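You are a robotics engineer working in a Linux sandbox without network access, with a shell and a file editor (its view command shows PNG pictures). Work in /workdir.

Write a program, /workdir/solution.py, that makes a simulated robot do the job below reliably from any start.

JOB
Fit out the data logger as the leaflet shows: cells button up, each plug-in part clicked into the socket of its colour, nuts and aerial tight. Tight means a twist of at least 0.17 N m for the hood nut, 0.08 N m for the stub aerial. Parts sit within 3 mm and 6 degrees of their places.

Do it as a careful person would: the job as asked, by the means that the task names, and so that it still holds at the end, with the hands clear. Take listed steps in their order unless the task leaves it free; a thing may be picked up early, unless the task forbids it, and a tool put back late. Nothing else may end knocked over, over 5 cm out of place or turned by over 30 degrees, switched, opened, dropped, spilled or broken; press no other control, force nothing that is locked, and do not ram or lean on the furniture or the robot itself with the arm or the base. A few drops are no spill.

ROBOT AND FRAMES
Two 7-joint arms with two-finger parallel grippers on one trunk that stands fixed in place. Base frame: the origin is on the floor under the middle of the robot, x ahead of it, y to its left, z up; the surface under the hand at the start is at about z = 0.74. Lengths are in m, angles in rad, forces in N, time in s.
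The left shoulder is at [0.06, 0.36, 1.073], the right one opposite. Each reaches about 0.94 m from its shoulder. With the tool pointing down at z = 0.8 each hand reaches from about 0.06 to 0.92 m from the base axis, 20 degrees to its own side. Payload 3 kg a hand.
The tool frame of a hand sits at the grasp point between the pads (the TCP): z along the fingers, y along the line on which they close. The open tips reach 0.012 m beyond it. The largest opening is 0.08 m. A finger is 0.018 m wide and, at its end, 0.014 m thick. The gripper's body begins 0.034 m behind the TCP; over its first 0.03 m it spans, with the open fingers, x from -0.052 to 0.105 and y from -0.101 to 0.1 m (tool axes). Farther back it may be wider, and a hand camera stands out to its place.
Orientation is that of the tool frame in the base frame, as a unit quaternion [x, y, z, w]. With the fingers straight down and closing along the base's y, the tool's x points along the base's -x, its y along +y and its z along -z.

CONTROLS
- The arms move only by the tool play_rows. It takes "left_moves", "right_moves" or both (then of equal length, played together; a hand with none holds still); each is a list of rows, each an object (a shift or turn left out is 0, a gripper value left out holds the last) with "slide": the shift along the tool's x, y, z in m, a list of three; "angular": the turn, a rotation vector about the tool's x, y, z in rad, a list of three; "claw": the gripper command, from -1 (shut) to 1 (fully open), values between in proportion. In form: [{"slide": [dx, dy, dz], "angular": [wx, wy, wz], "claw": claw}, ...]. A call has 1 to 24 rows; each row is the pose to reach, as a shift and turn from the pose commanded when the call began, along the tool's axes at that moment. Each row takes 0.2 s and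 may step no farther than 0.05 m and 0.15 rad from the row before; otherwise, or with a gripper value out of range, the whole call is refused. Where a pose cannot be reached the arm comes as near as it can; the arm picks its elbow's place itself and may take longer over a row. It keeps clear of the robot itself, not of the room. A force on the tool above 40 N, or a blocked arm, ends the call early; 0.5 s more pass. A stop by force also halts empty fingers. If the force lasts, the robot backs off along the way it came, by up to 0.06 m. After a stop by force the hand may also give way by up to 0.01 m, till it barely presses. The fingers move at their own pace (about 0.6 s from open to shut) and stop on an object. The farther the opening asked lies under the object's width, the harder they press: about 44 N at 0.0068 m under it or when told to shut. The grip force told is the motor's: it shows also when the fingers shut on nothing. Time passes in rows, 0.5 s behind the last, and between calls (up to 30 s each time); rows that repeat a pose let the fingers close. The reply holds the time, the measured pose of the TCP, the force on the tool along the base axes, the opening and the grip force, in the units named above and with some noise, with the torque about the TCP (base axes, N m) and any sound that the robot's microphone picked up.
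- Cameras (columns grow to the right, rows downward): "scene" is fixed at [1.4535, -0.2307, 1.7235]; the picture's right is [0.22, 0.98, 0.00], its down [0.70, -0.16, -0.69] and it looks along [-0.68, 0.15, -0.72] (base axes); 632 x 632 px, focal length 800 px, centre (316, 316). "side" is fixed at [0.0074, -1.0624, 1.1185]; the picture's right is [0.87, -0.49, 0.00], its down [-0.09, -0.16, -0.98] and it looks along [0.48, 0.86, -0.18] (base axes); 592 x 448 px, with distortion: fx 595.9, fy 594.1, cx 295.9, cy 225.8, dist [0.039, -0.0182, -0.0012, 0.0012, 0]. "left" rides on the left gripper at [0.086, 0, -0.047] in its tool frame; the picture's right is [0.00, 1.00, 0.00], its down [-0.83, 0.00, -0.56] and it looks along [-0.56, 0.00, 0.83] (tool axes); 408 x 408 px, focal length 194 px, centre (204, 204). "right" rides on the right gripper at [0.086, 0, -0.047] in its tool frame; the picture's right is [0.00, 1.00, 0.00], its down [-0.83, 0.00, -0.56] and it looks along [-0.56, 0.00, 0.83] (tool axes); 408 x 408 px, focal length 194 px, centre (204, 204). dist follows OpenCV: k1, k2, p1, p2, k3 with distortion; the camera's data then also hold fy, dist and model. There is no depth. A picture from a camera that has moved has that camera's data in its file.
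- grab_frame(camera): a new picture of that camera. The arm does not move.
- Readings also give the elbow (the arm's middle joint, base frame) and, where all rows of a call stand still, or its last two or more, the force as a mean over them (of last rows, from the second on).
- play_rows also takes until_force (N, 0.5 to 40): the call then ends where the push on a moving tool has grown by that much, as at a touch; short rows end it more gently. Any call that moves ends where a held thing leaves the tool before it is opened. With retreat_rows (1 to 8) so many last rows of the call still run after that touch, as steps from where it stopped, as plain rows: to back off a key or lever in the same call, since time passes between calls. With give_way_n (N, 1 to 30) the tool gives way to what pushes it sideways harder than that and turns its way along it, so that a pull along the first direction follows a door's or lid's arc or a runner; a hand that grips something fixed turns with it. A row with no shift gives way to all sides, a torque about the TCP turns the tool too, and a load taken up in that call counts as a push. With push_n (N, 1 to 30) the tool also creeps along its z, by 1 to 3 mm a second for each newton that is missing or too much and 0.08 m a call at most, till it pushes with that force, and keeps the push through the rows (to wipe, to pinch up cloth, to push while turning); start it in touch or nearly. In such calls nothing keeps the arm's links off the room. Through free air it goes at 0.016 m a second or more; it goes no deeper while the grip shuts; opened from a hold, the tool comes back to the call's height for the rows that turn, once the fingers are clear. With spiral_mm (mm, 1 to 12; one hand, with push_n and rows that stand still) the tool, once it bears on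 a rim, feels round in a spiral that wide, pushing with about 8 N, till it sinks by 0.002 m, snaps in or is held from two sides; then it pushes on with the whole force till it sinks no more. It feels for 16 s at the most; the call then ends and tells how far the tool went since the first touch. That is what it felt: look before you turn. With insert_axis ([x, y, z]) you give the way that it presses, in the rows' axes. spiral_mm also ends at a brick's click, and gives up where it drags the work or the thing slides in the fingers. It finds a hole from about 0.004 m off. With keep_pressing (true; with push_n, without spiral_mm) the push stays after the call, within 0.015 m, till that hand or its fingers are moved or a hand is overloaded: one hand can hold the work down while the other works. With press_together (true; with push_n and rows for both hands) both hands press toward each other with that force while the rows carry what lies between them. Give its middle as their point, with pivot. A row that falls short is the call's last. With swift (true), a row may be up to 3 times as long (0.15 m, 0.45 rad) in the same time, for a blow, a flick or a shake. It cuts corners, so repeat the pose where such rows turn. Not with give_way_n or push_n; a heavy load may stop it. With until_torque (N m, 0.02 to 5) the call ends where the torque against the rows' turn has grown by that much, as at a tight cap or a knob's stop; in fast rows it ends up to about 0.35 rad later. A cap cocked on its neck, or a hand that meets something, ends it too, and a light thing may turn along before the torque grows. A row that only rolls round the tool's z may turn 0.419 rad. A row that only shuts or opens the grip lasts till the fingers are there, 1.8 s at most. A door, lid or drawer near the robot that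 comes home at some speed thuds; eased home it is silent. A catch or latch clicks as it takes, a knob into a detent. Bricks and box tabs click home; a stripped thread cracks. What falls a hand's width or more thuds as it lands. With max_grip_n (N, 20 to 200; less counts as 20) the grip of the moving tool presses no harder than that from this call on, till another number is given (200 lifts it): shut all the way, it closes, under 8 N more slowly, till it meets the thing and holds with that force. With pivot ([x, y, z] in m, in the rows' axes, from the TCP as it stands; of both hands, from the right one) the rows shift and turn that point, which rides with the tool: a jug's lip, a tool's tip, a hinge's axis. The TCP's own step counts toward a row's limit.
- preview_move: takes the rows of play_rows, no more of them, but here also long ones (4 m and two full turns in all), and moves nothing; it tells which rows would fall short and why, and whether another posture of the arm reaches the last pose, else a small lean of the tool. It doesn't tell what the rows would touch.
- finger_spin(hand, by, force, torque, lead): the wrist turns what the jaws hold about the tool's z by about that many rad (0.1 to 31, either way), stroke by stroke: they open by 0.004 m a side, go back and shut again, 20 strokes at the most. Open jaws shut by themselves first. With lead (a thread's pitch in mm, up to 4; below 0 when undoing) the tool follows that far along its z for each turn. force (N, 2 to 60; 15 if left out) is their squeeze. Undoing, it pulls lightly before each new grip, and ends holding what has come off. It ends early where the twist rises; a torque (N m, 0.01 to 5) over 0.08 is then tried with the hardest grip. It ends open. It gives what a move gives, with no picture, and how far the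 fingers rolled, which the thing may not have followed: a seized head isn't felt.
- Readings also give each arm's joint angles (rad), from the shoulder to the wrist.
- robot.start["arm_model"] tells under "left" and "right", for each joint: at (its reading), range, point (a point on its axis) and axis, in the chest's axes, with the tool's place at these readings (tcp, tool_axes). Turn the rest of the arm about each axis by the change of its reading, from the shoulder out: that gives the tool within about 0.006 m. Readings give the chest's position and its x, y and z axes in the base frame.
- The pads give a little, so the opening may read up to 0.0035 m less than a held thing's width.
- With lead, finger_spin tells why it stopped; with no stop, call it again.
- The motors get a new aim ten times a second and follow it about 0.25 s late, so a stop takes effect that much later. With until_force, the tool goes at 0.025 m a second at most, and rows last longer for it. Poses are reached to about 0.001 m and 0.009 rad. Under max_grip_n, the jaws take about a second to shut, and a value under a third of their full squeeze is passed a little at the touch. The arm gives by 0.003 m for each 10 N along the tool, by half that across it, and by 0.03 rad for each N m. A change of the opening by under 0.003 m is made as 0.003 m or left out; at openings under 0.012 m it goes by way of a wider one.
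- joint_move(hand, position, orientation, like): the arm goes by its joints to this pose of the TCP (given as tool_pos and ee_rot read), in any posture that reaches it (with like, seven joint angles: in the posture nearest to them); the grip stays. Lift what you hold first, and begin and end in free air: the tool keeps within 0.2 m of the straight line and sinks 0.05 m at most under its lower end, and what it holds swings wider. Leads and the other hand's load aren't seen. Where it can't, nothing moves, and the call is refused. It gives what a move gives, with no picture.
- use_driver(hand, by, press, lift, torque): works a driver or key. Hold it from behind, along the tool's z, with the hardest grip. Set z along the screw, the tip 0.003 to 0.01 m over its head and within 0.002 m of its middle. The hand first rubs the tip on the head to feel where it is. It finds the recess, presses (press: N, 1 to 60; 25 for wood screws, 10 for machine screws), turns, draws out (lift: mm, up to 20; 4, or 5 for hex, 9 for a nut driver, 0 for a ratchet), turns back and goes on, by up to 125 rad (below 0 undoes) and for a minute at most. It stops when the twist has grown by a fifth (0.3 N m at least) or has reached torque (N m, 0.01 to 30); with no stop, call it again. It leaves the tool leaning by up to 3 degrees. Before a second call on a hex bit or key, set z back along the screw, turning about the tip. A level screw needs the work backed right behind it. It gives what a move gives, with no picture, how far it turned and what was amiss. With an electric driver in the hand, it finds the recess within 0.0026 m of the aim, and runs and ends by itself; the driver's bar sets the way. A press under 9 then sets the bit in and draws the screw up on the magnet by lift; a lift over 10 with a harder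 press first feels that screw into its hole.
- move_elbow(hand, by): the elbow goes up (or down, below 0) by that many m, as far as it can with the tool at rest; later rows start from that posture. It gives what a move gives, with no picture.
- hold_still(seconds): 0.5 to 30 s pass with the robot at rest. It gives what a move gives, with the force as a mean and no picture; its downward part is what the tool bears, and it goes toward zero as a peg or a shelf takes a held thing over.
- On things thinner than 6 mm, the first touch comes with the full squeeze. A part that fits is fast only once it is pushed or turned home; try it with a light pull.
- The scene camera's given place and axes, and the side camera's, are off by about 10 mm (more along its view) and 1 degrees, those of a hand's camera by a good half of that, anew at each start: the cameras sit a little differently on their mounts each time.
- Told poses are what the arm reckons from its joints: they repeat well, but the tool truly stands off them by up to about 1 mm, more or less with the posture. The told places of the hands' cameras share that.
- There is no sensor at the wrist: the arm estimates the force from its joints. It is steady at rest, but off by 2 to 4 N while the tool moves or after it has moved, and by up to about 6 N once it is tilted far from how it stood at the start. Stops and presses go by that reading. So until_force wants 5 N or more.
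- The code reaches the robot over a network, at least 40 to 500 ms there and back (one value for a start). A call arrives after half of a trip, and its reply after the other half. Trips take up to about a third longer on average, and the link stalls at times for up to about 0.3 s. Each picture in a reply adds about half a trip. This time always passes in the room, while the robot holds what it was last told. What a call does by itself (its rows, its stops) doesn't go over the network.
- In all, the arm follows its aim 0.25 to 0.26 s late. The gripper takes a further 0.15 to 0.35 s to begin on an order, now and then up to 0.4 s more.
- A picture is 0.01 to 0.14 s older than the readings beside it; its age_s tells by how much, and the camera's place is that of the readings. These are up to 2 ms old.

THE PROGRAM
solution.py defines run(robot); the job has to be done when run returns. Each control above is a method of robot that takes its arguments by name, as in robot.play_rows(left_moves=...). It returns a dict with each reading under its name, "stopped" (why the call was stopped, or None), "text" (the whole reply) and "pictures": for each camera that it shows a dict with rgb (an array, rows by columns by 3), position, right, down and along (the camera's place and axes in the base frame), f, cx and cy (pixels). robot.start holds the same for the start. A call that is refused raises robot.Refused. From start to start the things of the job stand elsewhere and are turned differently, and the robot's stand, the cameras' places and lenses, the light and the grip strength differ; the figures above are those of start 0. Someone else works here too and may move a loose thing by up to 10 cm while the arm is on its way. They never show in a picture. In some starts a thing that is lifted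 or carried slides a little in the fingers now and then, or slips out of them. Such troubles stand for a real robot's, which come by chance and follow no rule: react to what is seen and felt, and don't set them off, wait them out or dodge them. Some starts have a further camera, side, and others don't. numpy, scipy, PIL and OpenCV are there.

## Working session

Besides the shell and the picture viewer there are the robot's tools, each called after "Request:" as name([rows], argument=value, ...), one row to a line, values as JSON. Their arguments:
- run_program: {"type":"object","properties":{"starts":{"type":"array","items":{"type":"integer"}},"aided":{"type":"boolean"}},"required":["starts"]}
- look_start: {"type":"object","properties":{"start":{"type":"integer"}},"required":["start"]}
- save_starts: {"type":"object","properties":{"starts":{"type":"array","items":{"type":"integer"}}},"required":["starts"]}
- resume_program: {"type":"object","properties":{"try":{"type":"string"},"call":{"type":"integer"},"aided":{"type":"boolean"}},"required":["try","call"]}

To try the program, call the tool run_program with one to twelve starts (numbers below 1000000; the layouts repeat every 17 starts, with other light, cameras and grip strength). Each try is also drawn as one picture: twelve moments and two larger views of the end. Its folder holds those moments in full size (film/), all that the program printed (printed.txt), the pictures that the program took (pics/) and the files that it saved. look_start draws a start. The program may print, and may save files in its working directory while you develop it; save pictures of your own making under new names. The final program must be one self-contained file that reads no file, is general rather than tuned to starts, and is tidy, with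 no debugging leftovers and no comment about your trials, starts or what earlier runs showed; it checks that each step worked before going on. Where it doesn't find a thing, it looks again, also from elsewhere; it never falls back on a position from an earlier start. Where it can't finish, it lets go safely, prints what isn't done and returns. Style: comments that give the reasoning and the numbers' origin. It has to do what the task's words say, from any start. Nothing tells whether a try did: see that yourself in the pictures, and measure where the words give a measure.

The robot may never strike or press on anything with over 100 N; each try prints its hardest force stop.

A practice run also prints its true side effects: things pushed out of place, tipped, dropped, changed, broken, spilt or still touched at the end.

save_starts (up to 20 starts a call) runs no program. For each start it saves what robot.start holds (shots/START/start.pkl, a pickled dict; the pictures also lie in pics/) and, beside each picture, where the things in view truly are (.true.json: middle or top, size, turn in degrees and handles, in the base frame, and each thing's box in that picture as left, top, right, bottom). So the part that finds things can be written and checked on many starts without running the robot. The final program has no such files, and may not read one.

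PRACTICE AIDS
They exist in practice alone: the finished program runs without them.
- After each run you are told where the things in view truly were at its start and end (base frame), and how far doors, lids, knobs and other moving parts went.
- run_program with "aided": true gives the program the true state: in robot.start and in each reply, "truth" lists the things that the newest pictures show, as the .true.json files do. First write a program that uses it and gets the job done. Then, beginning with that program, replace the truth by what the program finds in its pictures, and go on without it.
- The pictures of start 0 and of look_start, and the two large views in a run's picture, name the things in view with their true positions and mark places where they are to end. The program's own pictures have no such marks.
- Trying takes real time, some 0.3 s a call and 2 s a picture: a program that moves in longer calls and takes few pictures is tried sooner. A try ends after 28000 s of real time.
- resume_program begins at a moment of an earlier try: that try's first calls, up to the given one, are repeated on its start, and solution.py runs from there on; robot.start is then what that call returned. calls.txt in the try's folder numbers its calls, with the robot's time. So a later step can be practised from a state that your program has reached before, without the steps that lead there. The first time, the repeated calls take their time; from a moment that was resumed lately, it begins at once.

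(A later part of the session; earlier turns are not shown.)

```bash
cd /workdir && cat src/j_job.py
```

```text
# ---------------------------------------------------------------- the job

# The twist to reach in N m: half as much again as asked for, since the wrist only estimates it.
TWISTS = {NUT: 0.25, AERIAL: 0.12}
# Push fits take up to about 25 N, and the force reads up to 6 N off; over 40 N the robot backs away.
FIRM = 32


class Seating:
    """A part that stands in its seat but is not known to be home, and how it got there."""

    def __init__(self, arm, seat, clicks):
        self.arm, self.part, self.seat, self.clicks = arm, arm.held, seat, clicks
        self.hand = seat @ inverse(arm.hold)
        self.felt_home = False


class Job(Workshop):
    """Carries out the steps."""

    def __init__(self, robot):
        super().__init__(robot)
        self.seating = None   # of the part that was fitted last, until it is confirmed
        self.doubted = None   # where a last look lately failed to see a part
        self.jolted = False   # whether a falling part may have hit the fitted ones

    @property
    def todo(self):
        return ([self.seating.part.step] if self.seating else []) + self.open_steps

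    def run(self):
        self.find_base()
        views = [view for arm in self.arms for view in self.calibrate(arm)]
        self.persist(partial(self.take_stock, views))
        self.persist(self.secure_board)
        while self.todo:
            self.persist(self.advance)

    def take_stock(self, views):
        """A part that doesn't show yet is looked for again when its turn comes."""
        self.survey(views)
        return True

    def persist(self, action):
        """Repeats an action until it is through, with a fresh look after every trouble."""
        shaken, patience = False, 16
        while patience > 0:
            patience -= 1
            try:
                if shaken:
                    self.let_go()
                    self.seek_gone()
                    self.survey()
                    shaken = False
                if action():
                    return
            except Trouble as trouble:
                print(f"{self.todo[0].name}: {trouble}")
                self.gone += [trouble.gone] if trouble.gone else []
                self.jolted |= isinstance(trouble, Fall)
                patience -= 3 * isinstance(trouble, Lost)   # searches are long, and more of them show no more
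                shaken = True
        raise Trouble("too many attempts have failed")

    def let_go(self):
        for arm in self.arms:
            if arm.held:
                self.park(arm)

    def clear_hands(self):
        """Puts down what is held and takes the hands out of the way, as far as that can be done."""
        for action in (self.let_go, *(partial(self.rest, arm) for arm in self.arms)):
            try:
                action()
            except Trouble as trouble:
                print(f"While clearing the hands: {trouble}")

    def seat_of(self, step):
        host = next((part for part in self.fitted if part.kind is step.host), self.base)
        return host, host.pose @ step.seat

    def candidates(self, kind):
        parts = [part for part in self.loose if part.kind is kind]
        if not parts:
            raise Lost(f"no {kind.name} is to be seen")
        return parts

    def secure_board(self):
        """Brings the board nearer if, once the cells stand in the way, no hand could take it well."""
        board = self.candidates(BOARD)[0]
        *before, step = STEPS[:[step.kind for step in STEPS].index(BOARD) + 1]
        used = [part for part in self.loose if part.kind in (CELL, CANISTER, BOARD)]
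        room = Room(self.kit, self.things(used) + [Part(s.kind, self.kit @ s.seat) for s in before])
        plan = best_plan(self.arms, board, {"fit": 0}, room, self.kit @ step.seat)
        if plan.arm and (plan.grasp.cost < 3.5 or board.moves):
            return True
        self.fetch(board)
        return False

    def advance(self):
        """Works on the next step; tells whether its part is fitted now."""
        step = self.todo[0]
        if self.seating:
            self.drive_home(step)
        else:
            # What has fallen onto the logger is cleared away first.
            strays = [part for part in self.loose
                      if BASE.solids[0].gap(carry(inverse(self.kit), part.place) * (1, 1, 0)) < 10 * MM]
            if self.jolted and not any(part.kind is HOOD for part in strays):
                self.recheck()
            parts = strays[:1] or self.candidates(step.kind)
            part = parts[0] if len(parts) == 1 else min(parts, key=lambda part: self.plan(part, step).cost)
            arm = self.fetch(part, step if part.kind is step.kind and not self.jolted else None)
            if not arm:
                return False
            self.fit(arm, step)
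        self.confirm(step)
        return True

    # ------------------------------------------------------------ taking parts

    def plan(self, part, step, without=()):
        """The cheapest plan to fit a part in a step, or, failing that, to move it to a better place."""
        # Moving a part is a detour, and all the more so if it has not helped before.
        detour = 4 + 4 * part.moves if step else 0
        roles = {**({"fit": 0, "give": 0} if step else {}), "move": detour, "free": detour + 4}
        return best_plan(self.arms, part, roles, self.room([part, *without]), step and self.seat_of(step)[1])

    def in_the_way(self, part, step, cost):
        """The neighbour whose removal makes the part cheaper to get than that cost, if any."""
        def gap(other):
            return other.shape.gap(carry(inverse(other.pose), part.place)).item()

        near = sorted((other for other in self.loose
                       if other is not part and other.moves < 2 and gap(other) < 0.12), key=gap)[:6]
        efforts = [self.plan(other, None).cost + 4 + 4 * other.moves + 6 * other.kind.is_large
                   for other in near]
        totals = [effort + self.plan(part, step, [other]).cost if effort < cost else np.inf
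                  for effort, other in zip(efforts, near)]
        if min(totals, default=np.inf) < cost:
            return near[np.argmin(totals)]
        # Where no single one helps, they go one by one.
        return next((other for effort, other in zip(efforts, near) if effort < cost == np.inf), None)

    def fetch(self, part, step=None):
        """Gives the arm that holds the part ready to fit; None where a part was only moved."""
        views, plan = self.size_up(part, step)
        neighbour = self.in_the_way(part, step, plan.cost) if plan.cost > 7 else None
        if neighbour:
            views, plan = self.size_up(neighbour, None)
        if not plan.arm:
            raise Trouble(f"no hand can get at the {part.name}")
        self.failures.append(plan.grasp.pose)
        self.pick(plan.arm, plan.grasp, views)
        self.failures.pop()
        if plan.role in ("move", "free"):
            self.park(plan.arm)
            return None
        return self.hand_over(plan.arm, step) if plan.role == "give" else plan.arm

    def size_up(self, part, step):
        views = self.inspect(part)
        if not views:
            raise Trouble(f"the {part.name} is not where it was", part)
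        return views, self.plan(part, step)

    def pick(self, arm, grasp, views):
        part = grasp.part
        on_part, before = inverse(part.pose) @ grasp.pose, part.pose
        self.travel(arm, shift(z=40 * MM) @ grasp.pose, grasp.opening)
        # A last look shows whether someone has moved the part, and this posture's own small error.
        last = self.look(arm)
        search = self.search([last], [part])
        if search.track(part, (2, 2, 0.4), (0.1, 0.1, 3)) > 0.05 and distance(part.pose, before) < 4 * MM:
            fit_edges(part, [*views, last], leeway((2, 2, 0.3), (0.1, 0.1, 3)), search.known, (1.5,))
        else:
            part.pose = before
            # A part that was found in the same place again is merely hard to see from here.
            if self.doubted is None or distance(self.doubted, before) > 3 * MM:
                self.doubted = before
                self.loose.remove(part)
                raise Trouble(f"the {part.name} seems to have moved", part)
        goal = part.pose @ on_part
        goal[2, 3] = grasp.pose[2, 3]
        # The arm's own error is the same along one line, so the second move takes it out.
        arm.move(shift(z=22 * MM) @ goal, speed=0.06)
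        arm.feel_to(goal)
        self.close_on(arm, grasp)
        self.loose.remove(part)
        arm.take(part, grasp.hold)
        if arm.move(shift(z=25 * MM) @ arm.pose, until_force=FIRM):
            arm.open(grasp.opening)
            raise Trouble(f"the {part.name} doesn't come free", part)

    def close_on(self, arm, grasp):
        arm.shut()
        width = arm.width
        if not -grasp.slack < width - grasp.width < 3 * MM:
            arm.open(grasp.opening)
            raise Trouble(f"the fingers closed to {width / MM:.0f} mm, not {grasp.width / MM:.0f} mm")

    def check_hold(self, arm, views, also=()):
        """Measures how the part sits in the fingers, where it may have slid or swivelled."""
        part, tool, hold = arm.held, arm.pose, arm.hold
        search, best = self.search(views, also=also), presence(part.kind)
        # A swivel that matches hardly better than a mere shift is an error of the picture.
        for swivel, margin in ((0.3, 0), (3 if part.kind.is_large else 8, 0.06)):
            part.pose = tool @ hold
            quality = search.track(part, (1.5, 0.2, 3), (0.3, swivel, 0.3), tool[:3, :3])
            if quality > best + margin:
                best, arm.hold = quality, inverse(tool) @ part.pose
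        part.pose = tool @ arm.hold

    def hand_over(self, giver, step):
        """Passes a part held by its foot to the other hand, which takes it by its head."""
        part, taker = giver.held, self.rig.other(giver)
        plan = handover(giver, part.kind, giver.hold, giver.width, self.seat_of(step)[1], self.room())
        if plan is None:
            raise Trouble(f"the {part.name} can't be handed over as it is held")
        grasp = plan.grasp
        self.travel(giver, plan.offer)
        ready = grasp.pose @ shift(z=-45 * MM)
        self.carry_over(taker, shift(y=taker.side * 0.09) @ ready, grasp.opening)
        taker.move(ready)
        try:
            views = [self.look(giver), self.look(taker)]
            self.check_hold(giver, views, [view.hand for view in views])
            goal = giver.pose @ giver.hold @ inverse(grasp.hold)
            if hands_gap(giver.width, inverse(giver.pose) @ goal, grasp.opening) < 1 * MM:
                raise Trouble(f"the {part.name} has slid too far to be handed over")
            taker.move(goal @ shift(z=-22 * MM), speed=0.06)
            taker.feel_to(goal)
            self.close_on(taker, grasp)
            giver.held = None
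            taker.take(part, grasp.hold)
            giver.open(giver.width + 18 * MM)
        finally:
            taker.move(taker.pose @ shift(z=-50 * MM), speed=0.1)
            giver.move(shift(y=giver.side * 0.1) @ giver.pose)
        return taker

    def park(self, arm):
        """Puts the held part down on a free place."""
        part = arm.held
        self.travel(arm, shift(z=30 * MM) @ parking(arm, self.kit, self.room()))
        self.check_hold(arm, [self.look(arm)])
        goal = parking(arm, self.kit, self.room())
        self.travel(arm, shift(z=12 * MM) @ goal)
        arm.move(shift(z=-3 * MM) @ goal, until_force=TOUCH)
        part.pose, part.moves = arm.pose @ arm.hold, part.moves + 1
        self.loose.append(part)
        arm.release()

    # ------------------------------------------------------------ fitting parts

    def fit(self, arm, step):
        """Brings the held part into its seat, pushes or turns it home and lets go."""
        part, clicks = arm.held, self.rig.clicks
        for _ in range(3):
            seat = self.aim(arm, step)
            if self.insert(arm, step, seat @ inverse(arm.hold)):
                break
            arm.withdraw()
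        else:
            raise Trouble(f"the {part.name} finds no way in")
        part.pose, part.step = seat, step
        self.seating, arm.held = Seating(arm, seat, clicks), None
        self.fitted.append(part)
        if part.kind in TWISTS:
            self.tighten(arm, TWISTS[part.kind])
        else:
            arm.release()

    def aim(self, arm, step):
        """Holds the part above its seat and looks at both; gives the seat as seen from there."""
        part, (host, seat) = arm.held, self.seat_of(step)
        _, seat = placing(arm, part.kind, arm.hold, arm.width, seat, self.room())
        if seat is None:
            raise Trouble(f"the hand has no room to fit the {part.name}")
        self.travel(arm, shift(z=step.entry + 16 * MM) @ seat @ inverse(arm.hold))
        view = self.look(arm)
        self.check_hold(arm, [view])
        # Seen from this very posture, the host is off by the same millimetre as the hand.
        seen = Thing(host.shape, host.pose)
        fit_edges(seen, [view], leeway((1, 1, 0.3), (0.05, 0.05, 0.4)), [part, *self.things([host])])
        return seen.pose @ inverse(host.pose) @ seat

    def insert(self, arm, step, goal):
        """Lowers the hand to the goal, feeling for the hole and pushing; tells whether the part is in."""
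        def depth():
            return step.entry - (arm.pose[2, 3] - goal[2, 3])

        clicks = self.rig.clicks
        arm.move(shift(z=step.entry + 6 * MM) @ goal, speed=0.04)
        arm.move(shift(z=-1 * MM) @ goal, speed=0.012, until_force=TOUCH)
        # On a rim the pads give by a millimetre at the first touch, and by two under a firm push.
        for on_rim, trust in ((1.3 * MM, 0.5), (2.5 * MM, 1), (2.5 * MM, 0)):
            if depth() < on_rim:
                arm.feel_round()
            if step.kind in TWISTS:
                if depth() > 2.5 * MM:
                    break
                continue
            if step.kind is not HOOD:
                # Feeling round drags the hand aside, so the hole lies between there and the aim.
                aside = (arm.pose - goal)[:2, 3] * (1 - trust)
                arm.push(shift(*aside) @ goal, 15 if step.kind is BOARD else FIRM)
            elif depth() < step.entry - 2 * MM:
                arm.jiggle()
            if self.rig.clicks > clicks or not step.clicks and depth() > step.entry - 2 * MM:
                return True
        return depth() > 2.5 * MM

    def tighten(self, arm, twist):
        """Turns a nut or the aerial until the twist rises, then tries it again in a harder grip."""
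        tight = False
        try:
            for _ in range(7):   # a call turns by some 16 rad, and a nut needs 38
                why = self.rig.call("finger_spin", hand=arm.name, by=1 if tight else 31,
                                    force=45 if tight else 28, torque=twist, lead=1.0)
                if tight and "torque asked" in why:
                    return
                if "no room" in why:
                    break
                tight = "torque asked" in why
                arm.unwind()
            raise Trouble("it doesn't get tight")
        finally:
            arm.release()

    def drive_home(self, step):
        """Works a part the rest of the way in where it stands; pulling it out could lift its host."""
        seating = self.seating
        arm, part = seating.arm, seating.part
        if part.kind in TWISTS:
            self.rest(arm)   # by that way the arm comes back in a fresh posture
            self.travel(arm, shift(z=30 * MM) @ seating.hand, 2 * part.shape.corners[:, 0].max() + 10 * MM)
            arm.feel_to(seating.hand)
            self.tighten(arm, TWISTS[part.kind])
            seating.felt_home = True
        else:
            top = carry(seating.seat, part.shape.corners[:, 2].max() * Z)
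            goal = hand_pose(top + FINGER_REACH * Z, lean_and_yaw(seating.hand)[1])
            self.travel(arm, shift(z=step.entry + 10 * MM) @ goal, 0)
            arm.move(goal, until_force=TOUCH)
            arm.push(goal, FIRM + 2)
            seating.felt_home = arm.pose[2, 3] < goal[2, 3] + 2.2 * MM
            arm.withdraw()

    def errors(self, part, seat, views):
        """Whether a part is off its seat, and whether it stands too high."""
        part.pose = seat
        quality = self.search(views, [part]).track(part, (1, 1, 5), 1 if part.kind.is_large else (2, 2, 1))
        *aside, above = part.place - seat[:3, 3]
        tilted = angle_between(part.pose[:3, 2], seat[:3, 2]) > 5 * DEG
        return quality < presence(part.kind) or np.hypot(*aside) > 3 * MM or tilted, above > 2.5 * MM

    def confirm(self, step):
        """Makes sure that the part is home: by its click, or else by looking."""
        seating = self.seating
        part, seat, large = seating.part, seating.seat, step.kind.is_large
        if not (step.clicks and self.rig.clicks > seating.clicks):
            views = [self.look(seating.arm)]
            # One view will do for a small part that looks right.
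            off, high = self.errors(part, seat, views)
            if large or off or high:
                off, high = self.errors(part, seat, views + self.look_round(part))
            if off or high and large:
                self.seating = None
                raise Trouble(f"the {part.name} is not in its place", self.fitted.pop())
            if (high or step.clicks) and not seating.felt_home:
                raise Trouble(f"the {part.name} is not home yet")
        part.pose = frame((*part.place[:2], seat[2, 3]), swing(part.pose[:3, 2], Z) @ part.pose[:3, :3])
        self.seating = None

    def recheck(self):
        """Makes sure that the parts which merely stand in their seats still do."""
        covered = any(part.kind is HOOD for part in self.fitted)
        for part in [part for part in self.fitted if part.kind in (CELL, CANISTER) and not covered]:
            seat = part.pose
            off, _ = self.errors(part, seat, self.look_round(part))
            part.pose = seat
            if off:
                self.fitted.remove(part)
                raise Trouble(f"the {part.name} has been knocked out of its seat", part)
        self.jolted = False


def run(robot):
    job = Job(robot)
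    try:
        job.run()
    except Trouble as trouble:
        print(f"Giving up, as {trouble}. Not done: {', '.join(step.name for step in job.todo)}.")
    finally:
        if job.base:
            job.clear_hands()
```

```bash
cd /workdir && cat src/h_plans.py
```

```text
# ---------------------------------------------------------------- planning grasps

MARGINS = np.array([1.5, 3, 5, 10]) * MM
# What a plan is charged for clearing none, one, ... or all of the margins.
CROWDING = (np.inf, 3, 1, 0.3, 0)
EXCHANGE = np.array([0.42, 0.0, 0.87])   # between the shoulders, where both wrists move freely


@lru_cache(maxsize=None)
def hand_points(opening):
    """Points over the front and sides of the hand, at an opening in whole millimetres."""
    solids = hand_shape(10 * opening).solids + HAND_BACK.solids
    skin = [row[:3] for solid in solids
            for row in solid.skin(3 * MM if solid.radius < 20 * MM else 8 * MM) if row[5] > -0.5]
    return np.vstack([skin, *(solid.corners for solid in solids)])


def hand_at(pose, opening):
    return carry(pose, hand_points(round(opening / MM)))


class Room:
    """Where a hand may go: everything on the table, grown by each of MARGINS.

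    Hands come and go straight up and down, so a pose that is clear has a clear way to it.
    """

    def __init__(self, kit, things, failures=()):
        pieces = pieces_of([*things, Thing(SURROUNDINGS, kit)])
        self.failures = failures
        self.maps = [HeightMap(kit, pieces, margin) for margin in MARGINS]

    def crowding(self, points):
        cleared = itertools.takewhile(lambda heights: heights.air(points) > 1 * MM, self.maps)
        return CROWDING[len(list(cleared))]

    def lift(self, points):
        """How far the points have to rise to be well clear; below 0 if they are."""
        return 8 * MM - self.maps[-1].air(points)

    def distrust(self, hand):
        """What a grasp is charged for failed ones along its line or just like it; one may be chance."""
        likeness = sum(int(distance(hand, failed) < 15 * MM and abs(hand[:3, 1] @ failed[:3, 1]) > 0.9)
                       + is_near(hand, failed, 25 * MM) for failed in self.failures)
        return 1.5 * max(0, likeness - 2)


def awkwardness(arm, pose):
    """What a pose costs an arm: turning its wrist far, and reaching into the other's side."""
    across = -arm.side * pose[1, 3]
    joints = arm.solve(pose) if across < 0.27 and pose[2, 3] < HIGHEST - 20 * MM else None
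    # A pose at the end of a joint's range leaves nothing for the way there.
    if joints is None or min(*(joints - arm.lowest), *(arm.highest - joints)) < 0.05:
        return np.inf
    return 0.15 * abs(joints[6] + 0.4) + 6 * max(0, across - 0.05) + max(0, 1.1 - joints[3])


class Grasp:
    """A way to take hold of a part; hold is the part's pose in the tool frame afterwards.

    The fingers may close by the slack further than the width: the pads give, and a round part or
    the tip of a long one sinks into their groove.
    """

    def __init__(self, part, pose, width, opening, hold, cost, slack=None):
        self.part, self.pose, self.hold, self.cost = part, pose, hold, cost
        self.width, self.opening, self.slack = width, opening, slack or max(4 * MM, 0.12 * width)


def clears(part, hand, opening, width, room):
    """Whether the open hand stays off the part as it comes down, and then closes on nothing else."""
    if room.crowding(hand_at(hand, width)) == np.inf:
        return False
    back, corners = inverse(part.pose), part.shape.corners
    for height in (0, 6 * MM, 14 * MM):
        points = hand_at(back @ shift(z=height) @ hand, opening)
        points = points[np.all((points > corners.min(0) - MM) & (points < corners.max(0) + MM), 1)]
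        if len(points) and part.shape.gap(points).min() < 0.7 * MM:
            return False
    return True


def closings(part, widths):
    """The part's axes that pads can close along, if it were turned so; with the width there."""
    pose, kind = part.pose, part.kind
    if not kind.is_round:
        spins = [pose]
    elif abs(pose[2, 2]) > 0.95:
        spins = [pose @ spin(angle * Z) for angle in np.arange(0, 180, 15) * DEG]
    else:
        level = unit(np.cross(Z, pose[:3, 2]))
        spins = [frame(pose[:3, 3], np.transpose([level, np.cross(pose[:3, 2], level), pose[:3, 2]]))]
    for spun, index, sign in itertools.product(spins, range(3), (1, -1)):
        if widths[index] and abs(spun[2, index]) < 0.72:
            yield spun, sign * spun[:3, index], widths[index]


def closing_hand(closing, pitch, roll=0.0):
    """The axes of a downward hand that closes along a direction, leaning by so much."""
    return turn((heading(closing) - 90 * DEG) * Z) @ turn(pitch * Y) @ turn(roll * X) @ DOWN


def fine_choices(kind, role):
    """Small variations of a grasp, cheapest first: (cost, the part's place between the pads, play)."""
    # How far beyond the TCP the part lies: best in the pads' groove, but the tips must clear the floor.
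    if kind.is_large:
        depths = {0: 0, 1.5: 0.5, 3: 1, 4.5: 2}
    else:
        depths = {0: 0, 1.5: 0.5} if role == "fit" else {3: 0, 5.5: 0.1, 7.4: 0.3, 9: 2}
    sideways = (0, 4, -4, 7, -7) if role == "move" and not kind.is_large else (0,)
    return sorted(((charge + abs(aside) / 7 + 0.7 * (play < 9), np.array([aside, 0, depth]) * MM, play * MM)
                   for (depth, charge), aside, play in itertools.product(depths.items(), sideways, (9, 5))),
                  key=lambda choice: choice[0])


def grasps(part, role, room):
    """The grasps in a role that the room leaves free."""
    kind, choices = part.kind, fine_choices(part.kind, role)
    if role == "fit" and part.pose[2, 2] < np.cos((35 if kind.is_large else 10) * DEG):
        return
    # Leaning gives reach and room. The camera keeps the hand from leaning far to its side, and a
    # lean across the jaws turns the part with it, which only the board may need.
    pitches = (0, 15, -15, 30, -25, 40) if role != "fit" or kind.is_large else (0,)
    rolls = (0, 5, -5, 10, -10) if kind is BOARD else (0,)
    for point, widths in kind.holds[role]:
        for (pose, closing, width), pitch, roll in itertools.product(closings(part, widths), pitches, rolls):
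            axes = closing_hand(closing, pitch * DEG, roll * DEG)
            # The pads square a small part up as they close; with a large one the hand leans along.
            if kind.is_large:
                axes = swing(closing * (1, 1, 0), closing) @ axes
            squared = axes.T @ swing(closing, axes[:, 1]) @ pose[:3, :3]
            axis, best = squared[:, 2], None
            if role == "give" and axis[2] < -0.3:
                continue
            # A hand that closes on the foot must pass the wider body above it.
            widest = width + 4 * MM * (role == "give" and not kind.is_round)
            for cost, at, play in choices:
                cost += abs(pitch) / 30 + abs(roll) / 5 + 8 * abs(point[1]) + 0.5 * (width == widths[2])
                if best and cost >= best.cost:
                    break
                if role == "give":
                    at = at + axis * (FINGER_HALF * abs(axis[0]) + FINGER_REACH * max(axis[2], 0) - at @ axis)
                hand, opening = frame(carry(pose, point) - axes @ at, axes), widest + play
                cost += room.crowding(hand_at(hand, opening)) if opening <= WIDEST else np.inf
                if cost < (best.cost if best else np.inf) and clears(part, hand, opening, width, room):
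                    best = Grasp(part, hand, width, opening, frame(at - squared @ point, squared), cost)
            if best:
                yield best


def odd_grasps(part, room):
    """Grasps on whatever stands free of a part that is hemmed in, found by trying at random."""
    points, normals = carry(part.pose, part.shape.skin[0]), part.shape.skin[1] @ part.pose[:3, :3].T
    for index in CHANCE.choice(np.flatnonzero(abs(normals[:, 2]) < 0.72), 6000):
        skew, pitch, roll = CHANCE.normal(size=3) * (10, 20, 12) * DEG
        axes = closing_hand(turn(skew * Z) @ normals[index] * CHANCE.choice((1, -1)), pitch, roll)
        local = (points - points[index]) @ axes + CHANCE.uniform((-9, 0, 0), (9, 0, 9)) * MM
        between = np.flatnonzero((abs(local[:, 0]) < FINGER_HALF) & (abs(local[:, 2] - 2 * MM) < 8 * MM))
        across = local[between, 1]
        touches = [between[across > across.max() - MM], between[across < across.min() + MM]]
        front, back = (local[touch].mean(0) for touch in touches)
        facings = [normals[touch].mean(0) @ axes * sign for touch, sign in zip(touches, (1, -1))]
        # Friction holds where the two touches face each other to within about 25 degrees.
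        slant = max(angle_between(direction, Y) for direction in (*facings, front - back))
        width = across.max() - across.min()
        opening, centre = width + CHANCE.choice((5, 9)) * MM, (front + back) / 2
        if slant > 25 * DEG or width < 5 * MM or opening > WIDEST:
            continue
        hand = frame(points[index] + axes @ (centre * Y - local[index]), axes)
        hold = inverse(hand) @ part.pose
        lever = np.linalg.norm(carry(hold, part.shape.middle) - centre * (1, 0, 1))
        cost = (np.hypot(pitch, roll) / (30 * DEG) + slant / (10 * DEG) + lever / (10 * MM)
                + max(0, centre[2] / MM - 6) + abs(centre[0]) / (5 * MM) + 0.7 * (opening < width + 7 * MM)
                + room.crowding(hand_at(hand, opening)))
        if cost < np.inf and clears(part, hand, opening, width, room):
            yield Grasp(part, hand, width, opening, hold, cost, slack=width - 4 * MM)


def seatings(kind, seat):
    """The poses in which a part sits rightly in its seat."""
    step = 15 if kind.is_round else 360 if kind is BOARD else 180
    return [seat @ spin(angle * DEG * Z) for angle in range(0, 360, step)]


def placing(arm, kind, hold, width, seat, room):
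    """The cheapest way for a hand with this hold to seat its part: (cost, the part's pose)."""
    options = [(room.crowding(hand_at(pose @ inverse(hold), width + 6 * MM)), pose)
               for pose in seatings(kind, seat)]
    options = [(cost + awkwardness(arm, pose @ inverse(hold)), pose)
               for cost, pose in options if cost < np.inf]
    return min(options, key=lambda option: option[0], default=(np.inf, None))


def hands_gap(giver_opening, relative, taker_opening):
    """The least gap between the hands while the taker comes in along its fingers."""
    points = np.vstack([hand_at(relative @ shift(z=-back * MM), taker_opening) for back in (0, 12, 30)])
    points = points[np.linalg.norm(points, axis=1) < 0.17]
    return min(hand_shape(10 * round(giver_opening / MM)).gap(points).min(), HAND_BACK.gap(points).min())


class Handover:
    """Where the giver offers a part, and the grasp with which the taker takes it there."""

    def __init__(self, offer, grasp):
        self.offer, self.grasp = offer, grasp


def handover(giver, kind, hold, width, seat, room):
    """Plans how a part held by its foot passes to the other hand; None if it can't."""
    taker, best = giver.rig.other(giver), None
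    point, widths = kind.holds["fit"][0]
    firm = widths.max()
    for angle in np.arange(0, 360, 90 if kind.is_round else 180) * DEG:
        taken = inverse(frame(point, turn(angle * Z) @ DOWN))
        relative = hold @ inverse(taken)
        gap = hands_gap(width, relative, firm + 12 * MM)
        if gap < 2.5 * MM:
            continue
        cost = 1 + max(0, 6 - gap / MM) / 4 + placing(taker, kind, taken, firm, seat, room)[0]
        # The hands point toward each other along y, and as far downward as they can.
        level = swing(Z - relative[:3, 2], -giver.side * Y)
        options = [turn(roll * Y) @ level for roll in np.arange(0, 360, 15) * DEG]
        for axes in sorted(options, key=lambda axes: axes[2] @ (Z + relative[:3, 2] - 0.1 * X))[:8]:
            offer = frame(EXCHANGE, axes)
            # What could roll off the table after a fall is passed as low as the wrists allow.
            if kind in (CELL, CANISTER):
                offer[2, 3] += 0.2 * min(0, max(axes[2, 2], axes[2] @ relative[:3, 2]))
            points = np.vstack([hand_at(offer, width), hand_at(offer @ relative, firm)])
            # The hands come and go sideways.
            offer[2, 3] += max(0, *(room.lift(points + 35 * MM * k * Y) + 5 * MM for k in range(-4, 5)))
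            total = cost + awkwardness(giver, offer) + awkwardness(taker, offer @ relative)
            if total < (best.grasp.cost if best else np.inf):
                best = Handover(offer, Grasp(None, offer @ relative, firm, firm + 12 * MM, taken, total))
                break
    return best


class Plan:
    """Which arm takes a part, how, and what for.

    The role is to "fit" it, to "give" it to the other hand, to "move" it to a better place, or to
    "free" it for that by an odd grasp. A plan without an arm stands for there being none.
    """

    def __init__(self, arm=None, grasp=None, role=None, cost=np.inf):
        self.arm, self.grasp, self.role, self.cost = arm, grasp, role, cost


def sequel(arm, grasp, role, seat, room):
    """What it costs to bring the part from this grasp into its seat."""
    task = arm, grasp.part.kind, grasp.hold, grasp.width, seat, room
    if role == "give":
        passing = handover(*task)
        return passing.grasp.cost if passing else np.inf
    return placing(*task)[0] if role == "fit" else 0


def best_plan(arms, part, roles, room, seat):
    """The cheapest plan for a part; roles maps each that may be used to what is charged for it."""
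    best = Plan()
    for role, charge in roles.items():
        if charge >= best.cost:
            continue
        options, sequels = odd_grasps(part, room) if role == "free" else grasps(part, role, room), {}
        for grasp, arm in itertools.product(sorted(options, key=lambda grasp: grasp.cost), arms):
            if charge + grasp.cost >= best.cost:
                break
            cost = charge + grasp.cost + awkwardness(arm, grasp.pose) + room.distrust(grasp.pose)
            # Holds that are nearly the same have the same sequel.
            key = arm, np.round(grasp.hold[:3] / (0.05, 0.05, 0.05, 4 * MM)).astype(int).tobytes()
            if cost < best.cost and key not in sequels:
                sequels[key] = sequel(arm, grasp, role, seat, room)
            if cost + sequels.get(key, 0) < best.cost:
                best = Plan(arm, grasp, role, cost + sequels[key])
    return best


def parking(arm, kit, room):
    """The hand's pose to put its part down: in front of the mat, clear of the rest, in both arms' reach."""
    kind, hold, table = arm.held.kind, arm.hold, kit[2, 3] - MAT_THICKNESS
    ring = np.array([35 * MM * turn(angle * Z) @ X for angle in np.arange(0, 360, 45) * DEG] + [np.zeros(3)])
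    spots = sorted(itertools.product(kit[0, 3] - (0.19, 0.24, 0.29), np.arange(-0.18, 0.23, 0.03), [0]),
                   key=lambda spot: np.hypot(spot[0] - 0.46, spot[1] - 0.05))
    as_held = frame(axes=DOWN @ hold[:3, :3])
    for attitude, allowance in ((levelled(kind, as_held), 8 * MM), (as_held, 20 * MM)):
        # The board keeps its way round. A lying part is best taken again with its head to the front left.
        lead, wish = (X, 0) if abs(attitude[2, 2]) > 0.7 else (Z, 45 * DEG)
        first = wish - heading(attitude[:3, :3] @ lead)
        underside = carry(attitude, kind.shape.corners)[:, 2].min()
        lowest = min(underside, hand_at(attitude @ inverse(hold), arm.width + 10 * MM)[:, 2].min())
        if underside - lowest > allowance:   # the hand would touch down first, and the part fall
            continue
        for spot, more in itertools.product(spots, (0, 30, -30, 60, -60, 90, -90, 135, -135, 180)):
            pose = shift(z=table - lowest) @ frame(spot) @ spin((first + more * DEG) * Z) @ attitude
            hand, around = pose @ inverse(hold), carry(pose, kind.shape.bulk) + ring[:, None]
            if (room.maps[0].under(around).max() < table + 2 * MM and awkwardness(arm, hand) < np.inf
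                    and room.crowding(hand_at(shift(z=3 * MM) @ hand, arm.width + 10 * MM)) < 1):
                return hand
    raise Trouble(f"there is no free place for the {kind.name}")
```

```bash
cd /workdir && diff -r bak/src_ctx8 src; cat devwrap.py; cat build.sh; cat chk.py; cat lg.sh
```

```text
diff -r bak/src_ctx8/c_kit.py src/c_kit.py
32c32,33
< TABLE = box(730, 1230, (-40, -10), "table", (-35, 75))
---
> # The table without its outermost centimetre, as its edge would pass for a part's.
> TABLE = box(706, 1220, (-40, -10), "table", (-23, 80))
106c107
< def plug_in(name, colour, width, length, tongue="black"):
---
> def plug_in(name, colour, width, length, tongue="grey"):
diff -r bak/src_ctx8/d_vision.py src/d_vision.py
8,9c8,9
<            "clear": (-0.5, 0.6, -0.03, 0.08), "white": (0.05, 0.22, 0, 0.02),
<            "silver": (-0.25, 0.35, 0, 0.02), "black": (-1.1, 0.3, -0.01, 0.06),
---
>            "clear": (-0.5, 0.6, -0.03, 0.08), "grey": (-0.76, 0.2, 0, 0.04),
>            "white": (0.05, 0.22, 0, 0.02), "silver": (-0.17, 0.35, 0, 0.02), "black": (-1.1, 0.3, -0.01, 0.06),
diff -r bak/src_ctx8/g_search.py src/g_search.py
8c8,9
< LOOKALIKES = {"white": ("silver",), "black": ("silver",), "green": ("white", "silver")}
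---
> NEUTRALS = ("white", "silver", "grey", "black")
> LOOKALIKES = {"white": NEUTRALS[:2], "black": NEUTRALS[1:], "green": NEUTRALS[:2]}
63c64,67
<     squares = (((tones[..., 0] - light) / sigmas[0]) ** 2
---
>     brighter = tones[..., 0] - light
>     if name == "table":   # shadows darken it, but nothing makes it much brighter
>         brighter = np.maximum(brighter, 1.8 * brighter)
>     squares = ((brighter / sigmas[0]) ** 2
86a91
>         # Clear and grey, which come before white, are too much like other colours to be their rivals.
93c98,99
<         tensor /= tensor[..., :1] + tensor[..., 2:] + 0.05 ** 2
---
>         grain = 0.012 + 2.8 / (view.rgb.mean(2, keepdims=True) + 8)   # it weighs more in dark places
>         tensor /= tensor[..., :1] + tensor[..., 2:] + grain ** 2
111,114c117,123
<         bare = on_ground & np.all(abs(offsets) < (0.5, 0.06, 0.08), 2)
<         sums = np.dstack([offsets * bare[..., None], bare]).astype(np.float32)
<         sums = cv2.GaussianBlur(cv2.resize(sums, (51, 51), interpolation=cv2.INTER_AREA), (0, 0), 3)
<         shade = cv2.resize(sums[..., :3] / (sums[..., 3:] + 0.02), tones.shape[1::-1])
---
>         # The shelf's shadow is as dark as a black part, but much wider: the second pass tells them apart.
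>         shade = 0
>         for depth in (1.2, 0.4):
>             bare = on_ground & np.all(abs(offsets - shade) < (depth, 0.06, 0.08), 2)
>             sums = np.dstack([offsets * bare[..., None], bare]).astype(np.float32)
>             sums = cv2.GaussianBlur(cv2.resize(sums, (51, 51), interpolation=cv2.INTER_AREA), (0, 0), 3)
>             shade = cv2.resize(sums[..., :3] / (sums[..., 3:] + 0.02), tones.shape[1::-1])
131c140
<             for name in (colour, *LOOKALIKES.get(colour, ("white", "silver", "black"))):
---
>             for name in (colour, *LOOKALIKES.get(colour, NEUTRALS)):
291c300
<         sought higher up, against what lies behind it, and beside every black tongue.
---
>         sought higher up, against what lies behind it, and beside every grey tongue.
294c303
<         clues += [(kind.colour, 22 * MM), ("black", 6 * MM)] * kind.is_pale
---
>         clues += [(kind.colour, 22 * MM), ("grey", 6 * MM)] * kind.is_pale


# ================= development harness (not part of the final program)
import pickle, time as _time, traceback, os
np.set_printoptions(precision=1, suppress=True, linewidth=200)
class _D: robot=None; truth=None; log=None; calls=0; job=None; pics=0; t=0; rec=[]
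def L(*a): print(f'[{_D.t:6.1f} c{_D.calls} p{_D.pics}]',*a,file=_D.log,flush=True)
_KN={'lithium cell':CELL,'desiccant canister':CANISTER,'blade fuse':MODULES[2],'memory module':MODULES[1],'radio module':MODULES[0],'hood nut':NUT,'circuit board':BOARD,'logger hood':HOOD}
def _err(p):
    if not _D.truth or not hasattr(p,'kind'): return ''
    c=[t for t in _D.truth if _KN.get(t['name']) is p.kind or (t['name']=='terminal plug' and p.kind in PLUGS)]
    if not c: return ''
    mid=carry(p.pose,p.shape.middle); t=min(c,key=lambda t:np.linalg.norm(t['centre']-mid))
    return f" ERR {(mid-t['centre'])*1000} tilt {angle_between(p.pose[:3,2],Z)/DEG:.0f}/{t['tilt']}"
def _d6(d): return np.r_[d[:3]*1000,d[3:]/DEG]
class _Proxy:
    def __init__(s,r): s._r=r; s.start=r.start; s.Refused=r.Refused
    def __getattr__(s,n):
        f=getattr(s._r,n)
        def g(**k):
            _D.calls+=1
            try: r=f(**k)
            except s._r.Refused as e: L('REFUSED',n,str(e)[:300]); L('   args',k); pickle.dump((n,str(e)),_D.recf); raise
            rr={a:b for a,b in r.items() if a not in('pictures',)}
            if n=='grab_frame':
                _D.pics+=1; _D.truth=r.get('truth')
                rr['pictures']={c:{**p,'rgb':cv2.imencode('.png',np.asarray(p['rgb']))[1]} for c,p in r['pictures'].items() if c==k['camera']}
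            else: _D.t=r['time_s']
            _D.rec.append((n,rr)); pickle.dump((n,rr),_D.recf); _D.recf.flush()
            extra=[l for l in r['text'].split('\n') if any(w in l for w in('heard','went since','rolled','felt','short','note'))]
            opts={a:b for a,b in k.items() if not a.endswith('_moves') and a not in('seconds','camera','max_grip_n','insert_axis','position','orientation','like')}
            if r['stopped'] or extra or (opts and list(opts) not in(['until_force'],['hand'])):
                h=k.get('hand') or ('left' if 'left_moves' in k else 'right')
                L('   call',n,opts,'->',r['stopped'],extra,np.array(r[h+'_tool_pos'])*1000,'F',r[h+'_contact_force'],'w',r[h+'_width'])
            return r
        return g
def _wrap(cls,name,after=None,before=None):
    f=getattr(cls,name)
    def g(self,*a,**k):
        pre=before(self,*a,**k) if before else None
        try: r=f(self,*a,**k)
        except Trouble as e:
            if not getattr(e,'seen',0): e.seen=1; L('TROUBLE in',name,':',e)
            raise
        if after: after(self,r,pre,*a,**k)
        return r
    setattr(cls,name,g)
def _pl(p):
    if p.arm is None: return 'NONE'
    g=p.grasp; l,y=lean_and_yaw(g.pose)
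    return f'{g.part.name} {p.arm.name} {p.role} cost {p.cost:.1f}/{g.cost:.1f} yaw {y/DEG:.0f} lean {np.linalg.norm(l)/DEG:.0f} w {g.width*1000:.0f}/{g.opening*1000:.0f} at {g.pose[:3,3]*1000}'
def _pp(p): return f'{p.name} {p.place*1000} q {getattr(p,"quality",0):.2f}{_err(p)}'
_wrap(Search,'track',lambda s,r,pre,p,sh,tu,axes=np.eye(3):L('   track',p.name,'moved',_d6(np.kron(np.eye(2),axes).T@difference(p.pose,pre)),f'q {p.quality:.2f}',_err(p)),lambda s,p,*a,**k:p.pose)
_wrap(Workshop,'inspect',lambda s,r,pre,p:L('  inspect',len(r),_pp(p),'moved',round(distance(pre,p.pose)*1000,1)),lambda s,p:p.pose)
_wrap(Workshop,'survey',lambda s,r,pre,*a:pre and L('  survey missing',[k.name for k in s.missing()]),lambda s,*a:s.missing())
_wrap(Search,'find',lambda s,r,pre,k,m,reach,ph=None:ph is not None and [L('  found',len(r),'of',len(k),'in',len(s.views),'views')]+[L('     ' if len(k)>5 else '  +',_pp(p)) for p in r])
_wrap(Workshop,'calibrate',lambda s,r,pre,a:L('  calibrate',a.name,len(r),difference(a.mount,a.told_mount)*1000,s.base.place*1000))
_wrap(Job,'pick',None,lambda s,a,g,v:L('  pick',_pl(_D.plans.get(id(g)))))
_D.plans={}
_wrap(Job,'plan',lambda s,r,pre,*a:_D.plans.__setitem__(id(r.grasp),r))
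_wrap(Job,'hand_over',lambda s,r,pre,*a:L('  handed over w',r.width))
_wrap(Job,'park',lambda s,r,pre,a:L('  parked',_pp(s.loose[-1])))
_wrap(Arm,'push',lambda a,r,pre,g,f:L('  push: before',pre,'after',(a.pose-g)[:3,3]*1000,'click' if a.rig.clicks>_D.clicks else ''),lambda a,g,f:(a.pose-g)[:3,3]*1000)
_wrap(Job,'insert',lambda s,r,pre,a,st,g:L('  inserted',r,(a.pose-g)[:3,3]*1000),lambda s,a,st,g:setattr(_D,'clicks',s.rig.clicks))
_wrap(Job,'confirm',lambda s,r,pre,st:L('  FITTED',st.name))
for _n in('fit','tighten','fetch','drive_home','recheck'): _wrap(Job,_n)
_wrap(Arm,'jiggle',lambda a,r,pre:L('  jiggle moved',(a.pose-pre)[:3,3]*1000),lambda a:a.pose)
for _n in('travel','seek_gone'): _wrap(Workshop,_n)
_KINDS=[s.kind for s in STEPS]; _D.clicks=0
def _snap(j):
    L('STEP',j.todo[0].name,f'cpu {_time.process_time():.0f}'); _D.job=j
    if j.seating: return
    st=dict(base=j.base.pose,loose=[(_KINDS.index(p.kind),p.pose,p.moves) for p in j.loose],fitted=[(_KINDS.index(p.kind),p.pose,0) for p in j.fitted],steps=[STEPS.index(p.step) for p in j.fitted],
            arms=[{k:v for k,v in a.__dict__.items() if k not in('rig','held')} for a in j.arms],calls=_D.calls,reading={k:v for k,v in j.rig.reading.items() if k!='pictures'})
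    pickle.dump(st,open(f'state{_D.calls:04}.pkl','wb'))
_wrap(Job,'advance',None,_snap)
def _restore(robot,st):
    j=Job.__new__(Job); j.rig=Rig.__new__(Rig); j.rig.robot=robot; j.rig.reading=st['reading']; j.arms=j.rig.arms=[Arm.__new__(Arm) for _ in range(2)]
    for a,d in zip(j.arms,st['arms']): a.__dict__.update(d); a.rig=j.rig; a.held=None
    j.base=Thing(BASE,st['base']); j.doubted=j.seating=None; j.gone=[]; j.phantoms=[]; j.failures=[]; j.rig.clicks=0
    def mk(i,p,m): q=Part(_KINDS[i],p); q.moves=m; return q
    j.loose=[mk(*x) for x in st['loose']]; j.fitted=[mk(*x) for x in st['fitted']]; j.jolted=False
    for p,i in zip(j.fitted,st.get('steps',range(17))): p.step=STEPS[i]
    return j
# development: a step that fails four times is skipped, so that one try shows more
def _persist(self,action):
    bad=0; shaken=False
    for _ in range(14):
        try:
            if shaken: self.let_go(); self.seek_gone(); self.survey(); shaken=False
            if action(): return
        except Trouble as trouble:
            if not getattr(trouble,'seen',0): L('TROUBLE',trouble)
            self.gone+=[trouble.gone] if trouble.gone else []
            self.jolted|=isinstance(trouble,Fall); bad+=1; shaken=True; _D.bad+='left the fingers' not in str(trouble)
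            if bad==4 or _D.bad>9 or 'to be seen' in str(trouble): break
    L('SKIPPED',self.todo[0].name); print('SKIPPED',self.todo[0].name)
    if _D.bad>9 or self.todo[0].kind in (BOARD,HOOD) or action!=self.advance: raise Trouble('dev stop')
    self.let_go(); self.gone.clear()
    k=self.todo[0].kind; step=self.todo[0]
    if self.seating: self.seating=None
    elif k not in self.missing():
        p=[p for p in self.loose if p.kind is k][0]; self.loose.remove(p); self.fitted.append(p); p.step=step
    else: self.fitted.append(Part(k,shift(2,2,0))); self.fitted[-1].step=step
_D.bad=0
Job.persist=_persist
# development: lets go of a carried part on purpose, to practise the recovery. drops.json: {start: {step name: share of the last swing}}
_D.drops={}; _D.aiming=False
_aim=Job.aim
def _aim2(self,arm,step):
    _D.aiming=step.name
    try: return _aim(self,arm,step)
    finally: _D.aiming=None
Job.aim=_aim2
_swing=Arm.swing_to
def _swing2(self,goal):
    if self.held and _D.aiming in _D.drops:
        t=_D.drops.pop(_D.aiming); q=self.solve(self.pose)
        q=self.read('joint angles') if q is None else q
        _swing(self,self.forward(q+t*(self.solve(goal)-q))[0]); L('  TEST DROP',self.held.name,self.pose[:3,3]*1000)
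        self.rig.robot.play_rows(**{self.name+'_moves':[{'claw':min(1,2*(self.width+0.008)/WIDEST-1)},{},{}]})
        self.play([{'claw':-1}])
    _swing(self,goal)
Arm.swing_to=_swing2
_ch=Job.check_hold
def _ch2(self,arm,views,also=()):
    if also and arm.held.kind in (CELL,CANISTER) and _D.drops.get('handover',0)>0:
        _D.drops['handover']-=1; L('  TEST DROP',arm.held.name,arm.pose[:3,3]*1000)
        self.rig.robot.play_rows(**{arm.name+'_moves':[{'claw':min(1,2*(arm.width+0.008)/WIDEST-1)},{},{}]})
        arm.play([{'claw':-1}])
    return _ch(self,arm,views,also)
Job.check_hold=_ch2
_run=run
def run(robot):
    import json,re
    _D.log=open('log.txt','w'); _D.recf=open('rec.pkl','wb')
    pickle.dump({k:v for k,v in robot.start.items()},_D.recf)
    n=re.findall(r'start(\d+)',os.getcwd())[-1]
    if os.path.exists('/workdir/drops.json'): _D.drops=json.load(open('/workdir/drops.json')).get(n,{})
    robot=_Proxy(robot)
    try:
        if robot.start.get('time_s',1)>0:
            st=pickle.load(open('/workdir/resume.pkl','rb')); _D.calls=st['calls']; j=_restore(robot,st)
            j.rig.call('hold_still',seconds=0.5)
            if os.path.exists('/workdir/hook.py'): exec(open('/workdir/hook.py').read(),dict(globals(),j=j))
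            else:
                try:
                    while j.todo: j.persist(j.advance)
                except Trouble as e: print('gave up',e)
                j.clear_hands()
        else: _run(robot)
    except BaseException:
        L(traceback.format_exc()); print('CRASH',traceback.format_exc()[-300:])
    L('END',f'cpu {_time.process_time():.0f}')
#!/bin/bash
# build.sh dev|final
cd /workdir; cat src/*.py > solution.py
[ "$1" = dev ] && cat devwrap.py >> solution.py
mkdir -p bak; cp solution.py bak/$(date +%d_%H%M%S)_$1.py
python -c "import ast;ast.parse(open('solution.py').read())"; wc -l solution.py
# crude undefined-name and unused-name check
import ast,builtins,sys,glob,re,collections
src=''.join(open(f).read() for f in sorted(glob.glob('src/*.py'))); t=ast.parse(src)
defined=set(dir(builtins))
for n in ast.walk(t):
    if isinstance(n,ast.Name) and isinstance(n.ctx,ast.Store): defined.add(n.id)
    elif isinstance(n,(ast.FunctionDef,ast.ClassDef)): defined.add(n.name)
    elif isinstance(n,ast.arg): defined.add(n.arg)
    elif isinstance(n,ast.alias): defined.add(n.asname or n.name)
    elif isinstance(n,ast.ExceptHandler): defined.add(n.name)
print('undefined',{n.id for n in ast.walk(t) if isinstance(n,ast.Name) and n.id not in defined})
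attrs={n.attr for n in ast.walk(t) if isinstance(n,ast.Attribute) and isinstance(n.ctx,ast.Store)}|{n.name for n in ast.walk(t) if isinstance(n,ast.FunctionDef)}|defined
print('attrs?',{n.attr for n in ast.walk(t) if isinstance(n,ast.Attribute) and isinstance(n.value,ast.Name) and n.value.id in('self','arm','part','kind','step','grasp','plan','seating','giver','taker','other','room','view','job') and n.attr not in attrs})
c=collections.Counter(re.findall(r'\w+',src)); print('once',[w for w in attrs-set(dir(builtins)) if w and c[w]==1])
print('long',sum(len(l)>110 for l in src.split('\n')))
#!/bin/bash
# lg.sh RUN START [from-call] [lines]: log without the survey lists
grep -v '^\[[^]]*\]       [a-z]' runs/$1_start$2/log.txt | awk -v c=${3:-0} '{ if (match($0,/ c[0-9]+ /)) n=substr($0,RSTART+2,RLENGTH-3)+0; if (n>=c) print }' | sed 's/  */ /g; s/hand out of reach, approached as far as the arm can//' | cut -c1-${W:-230} | head -${4:-60}
```

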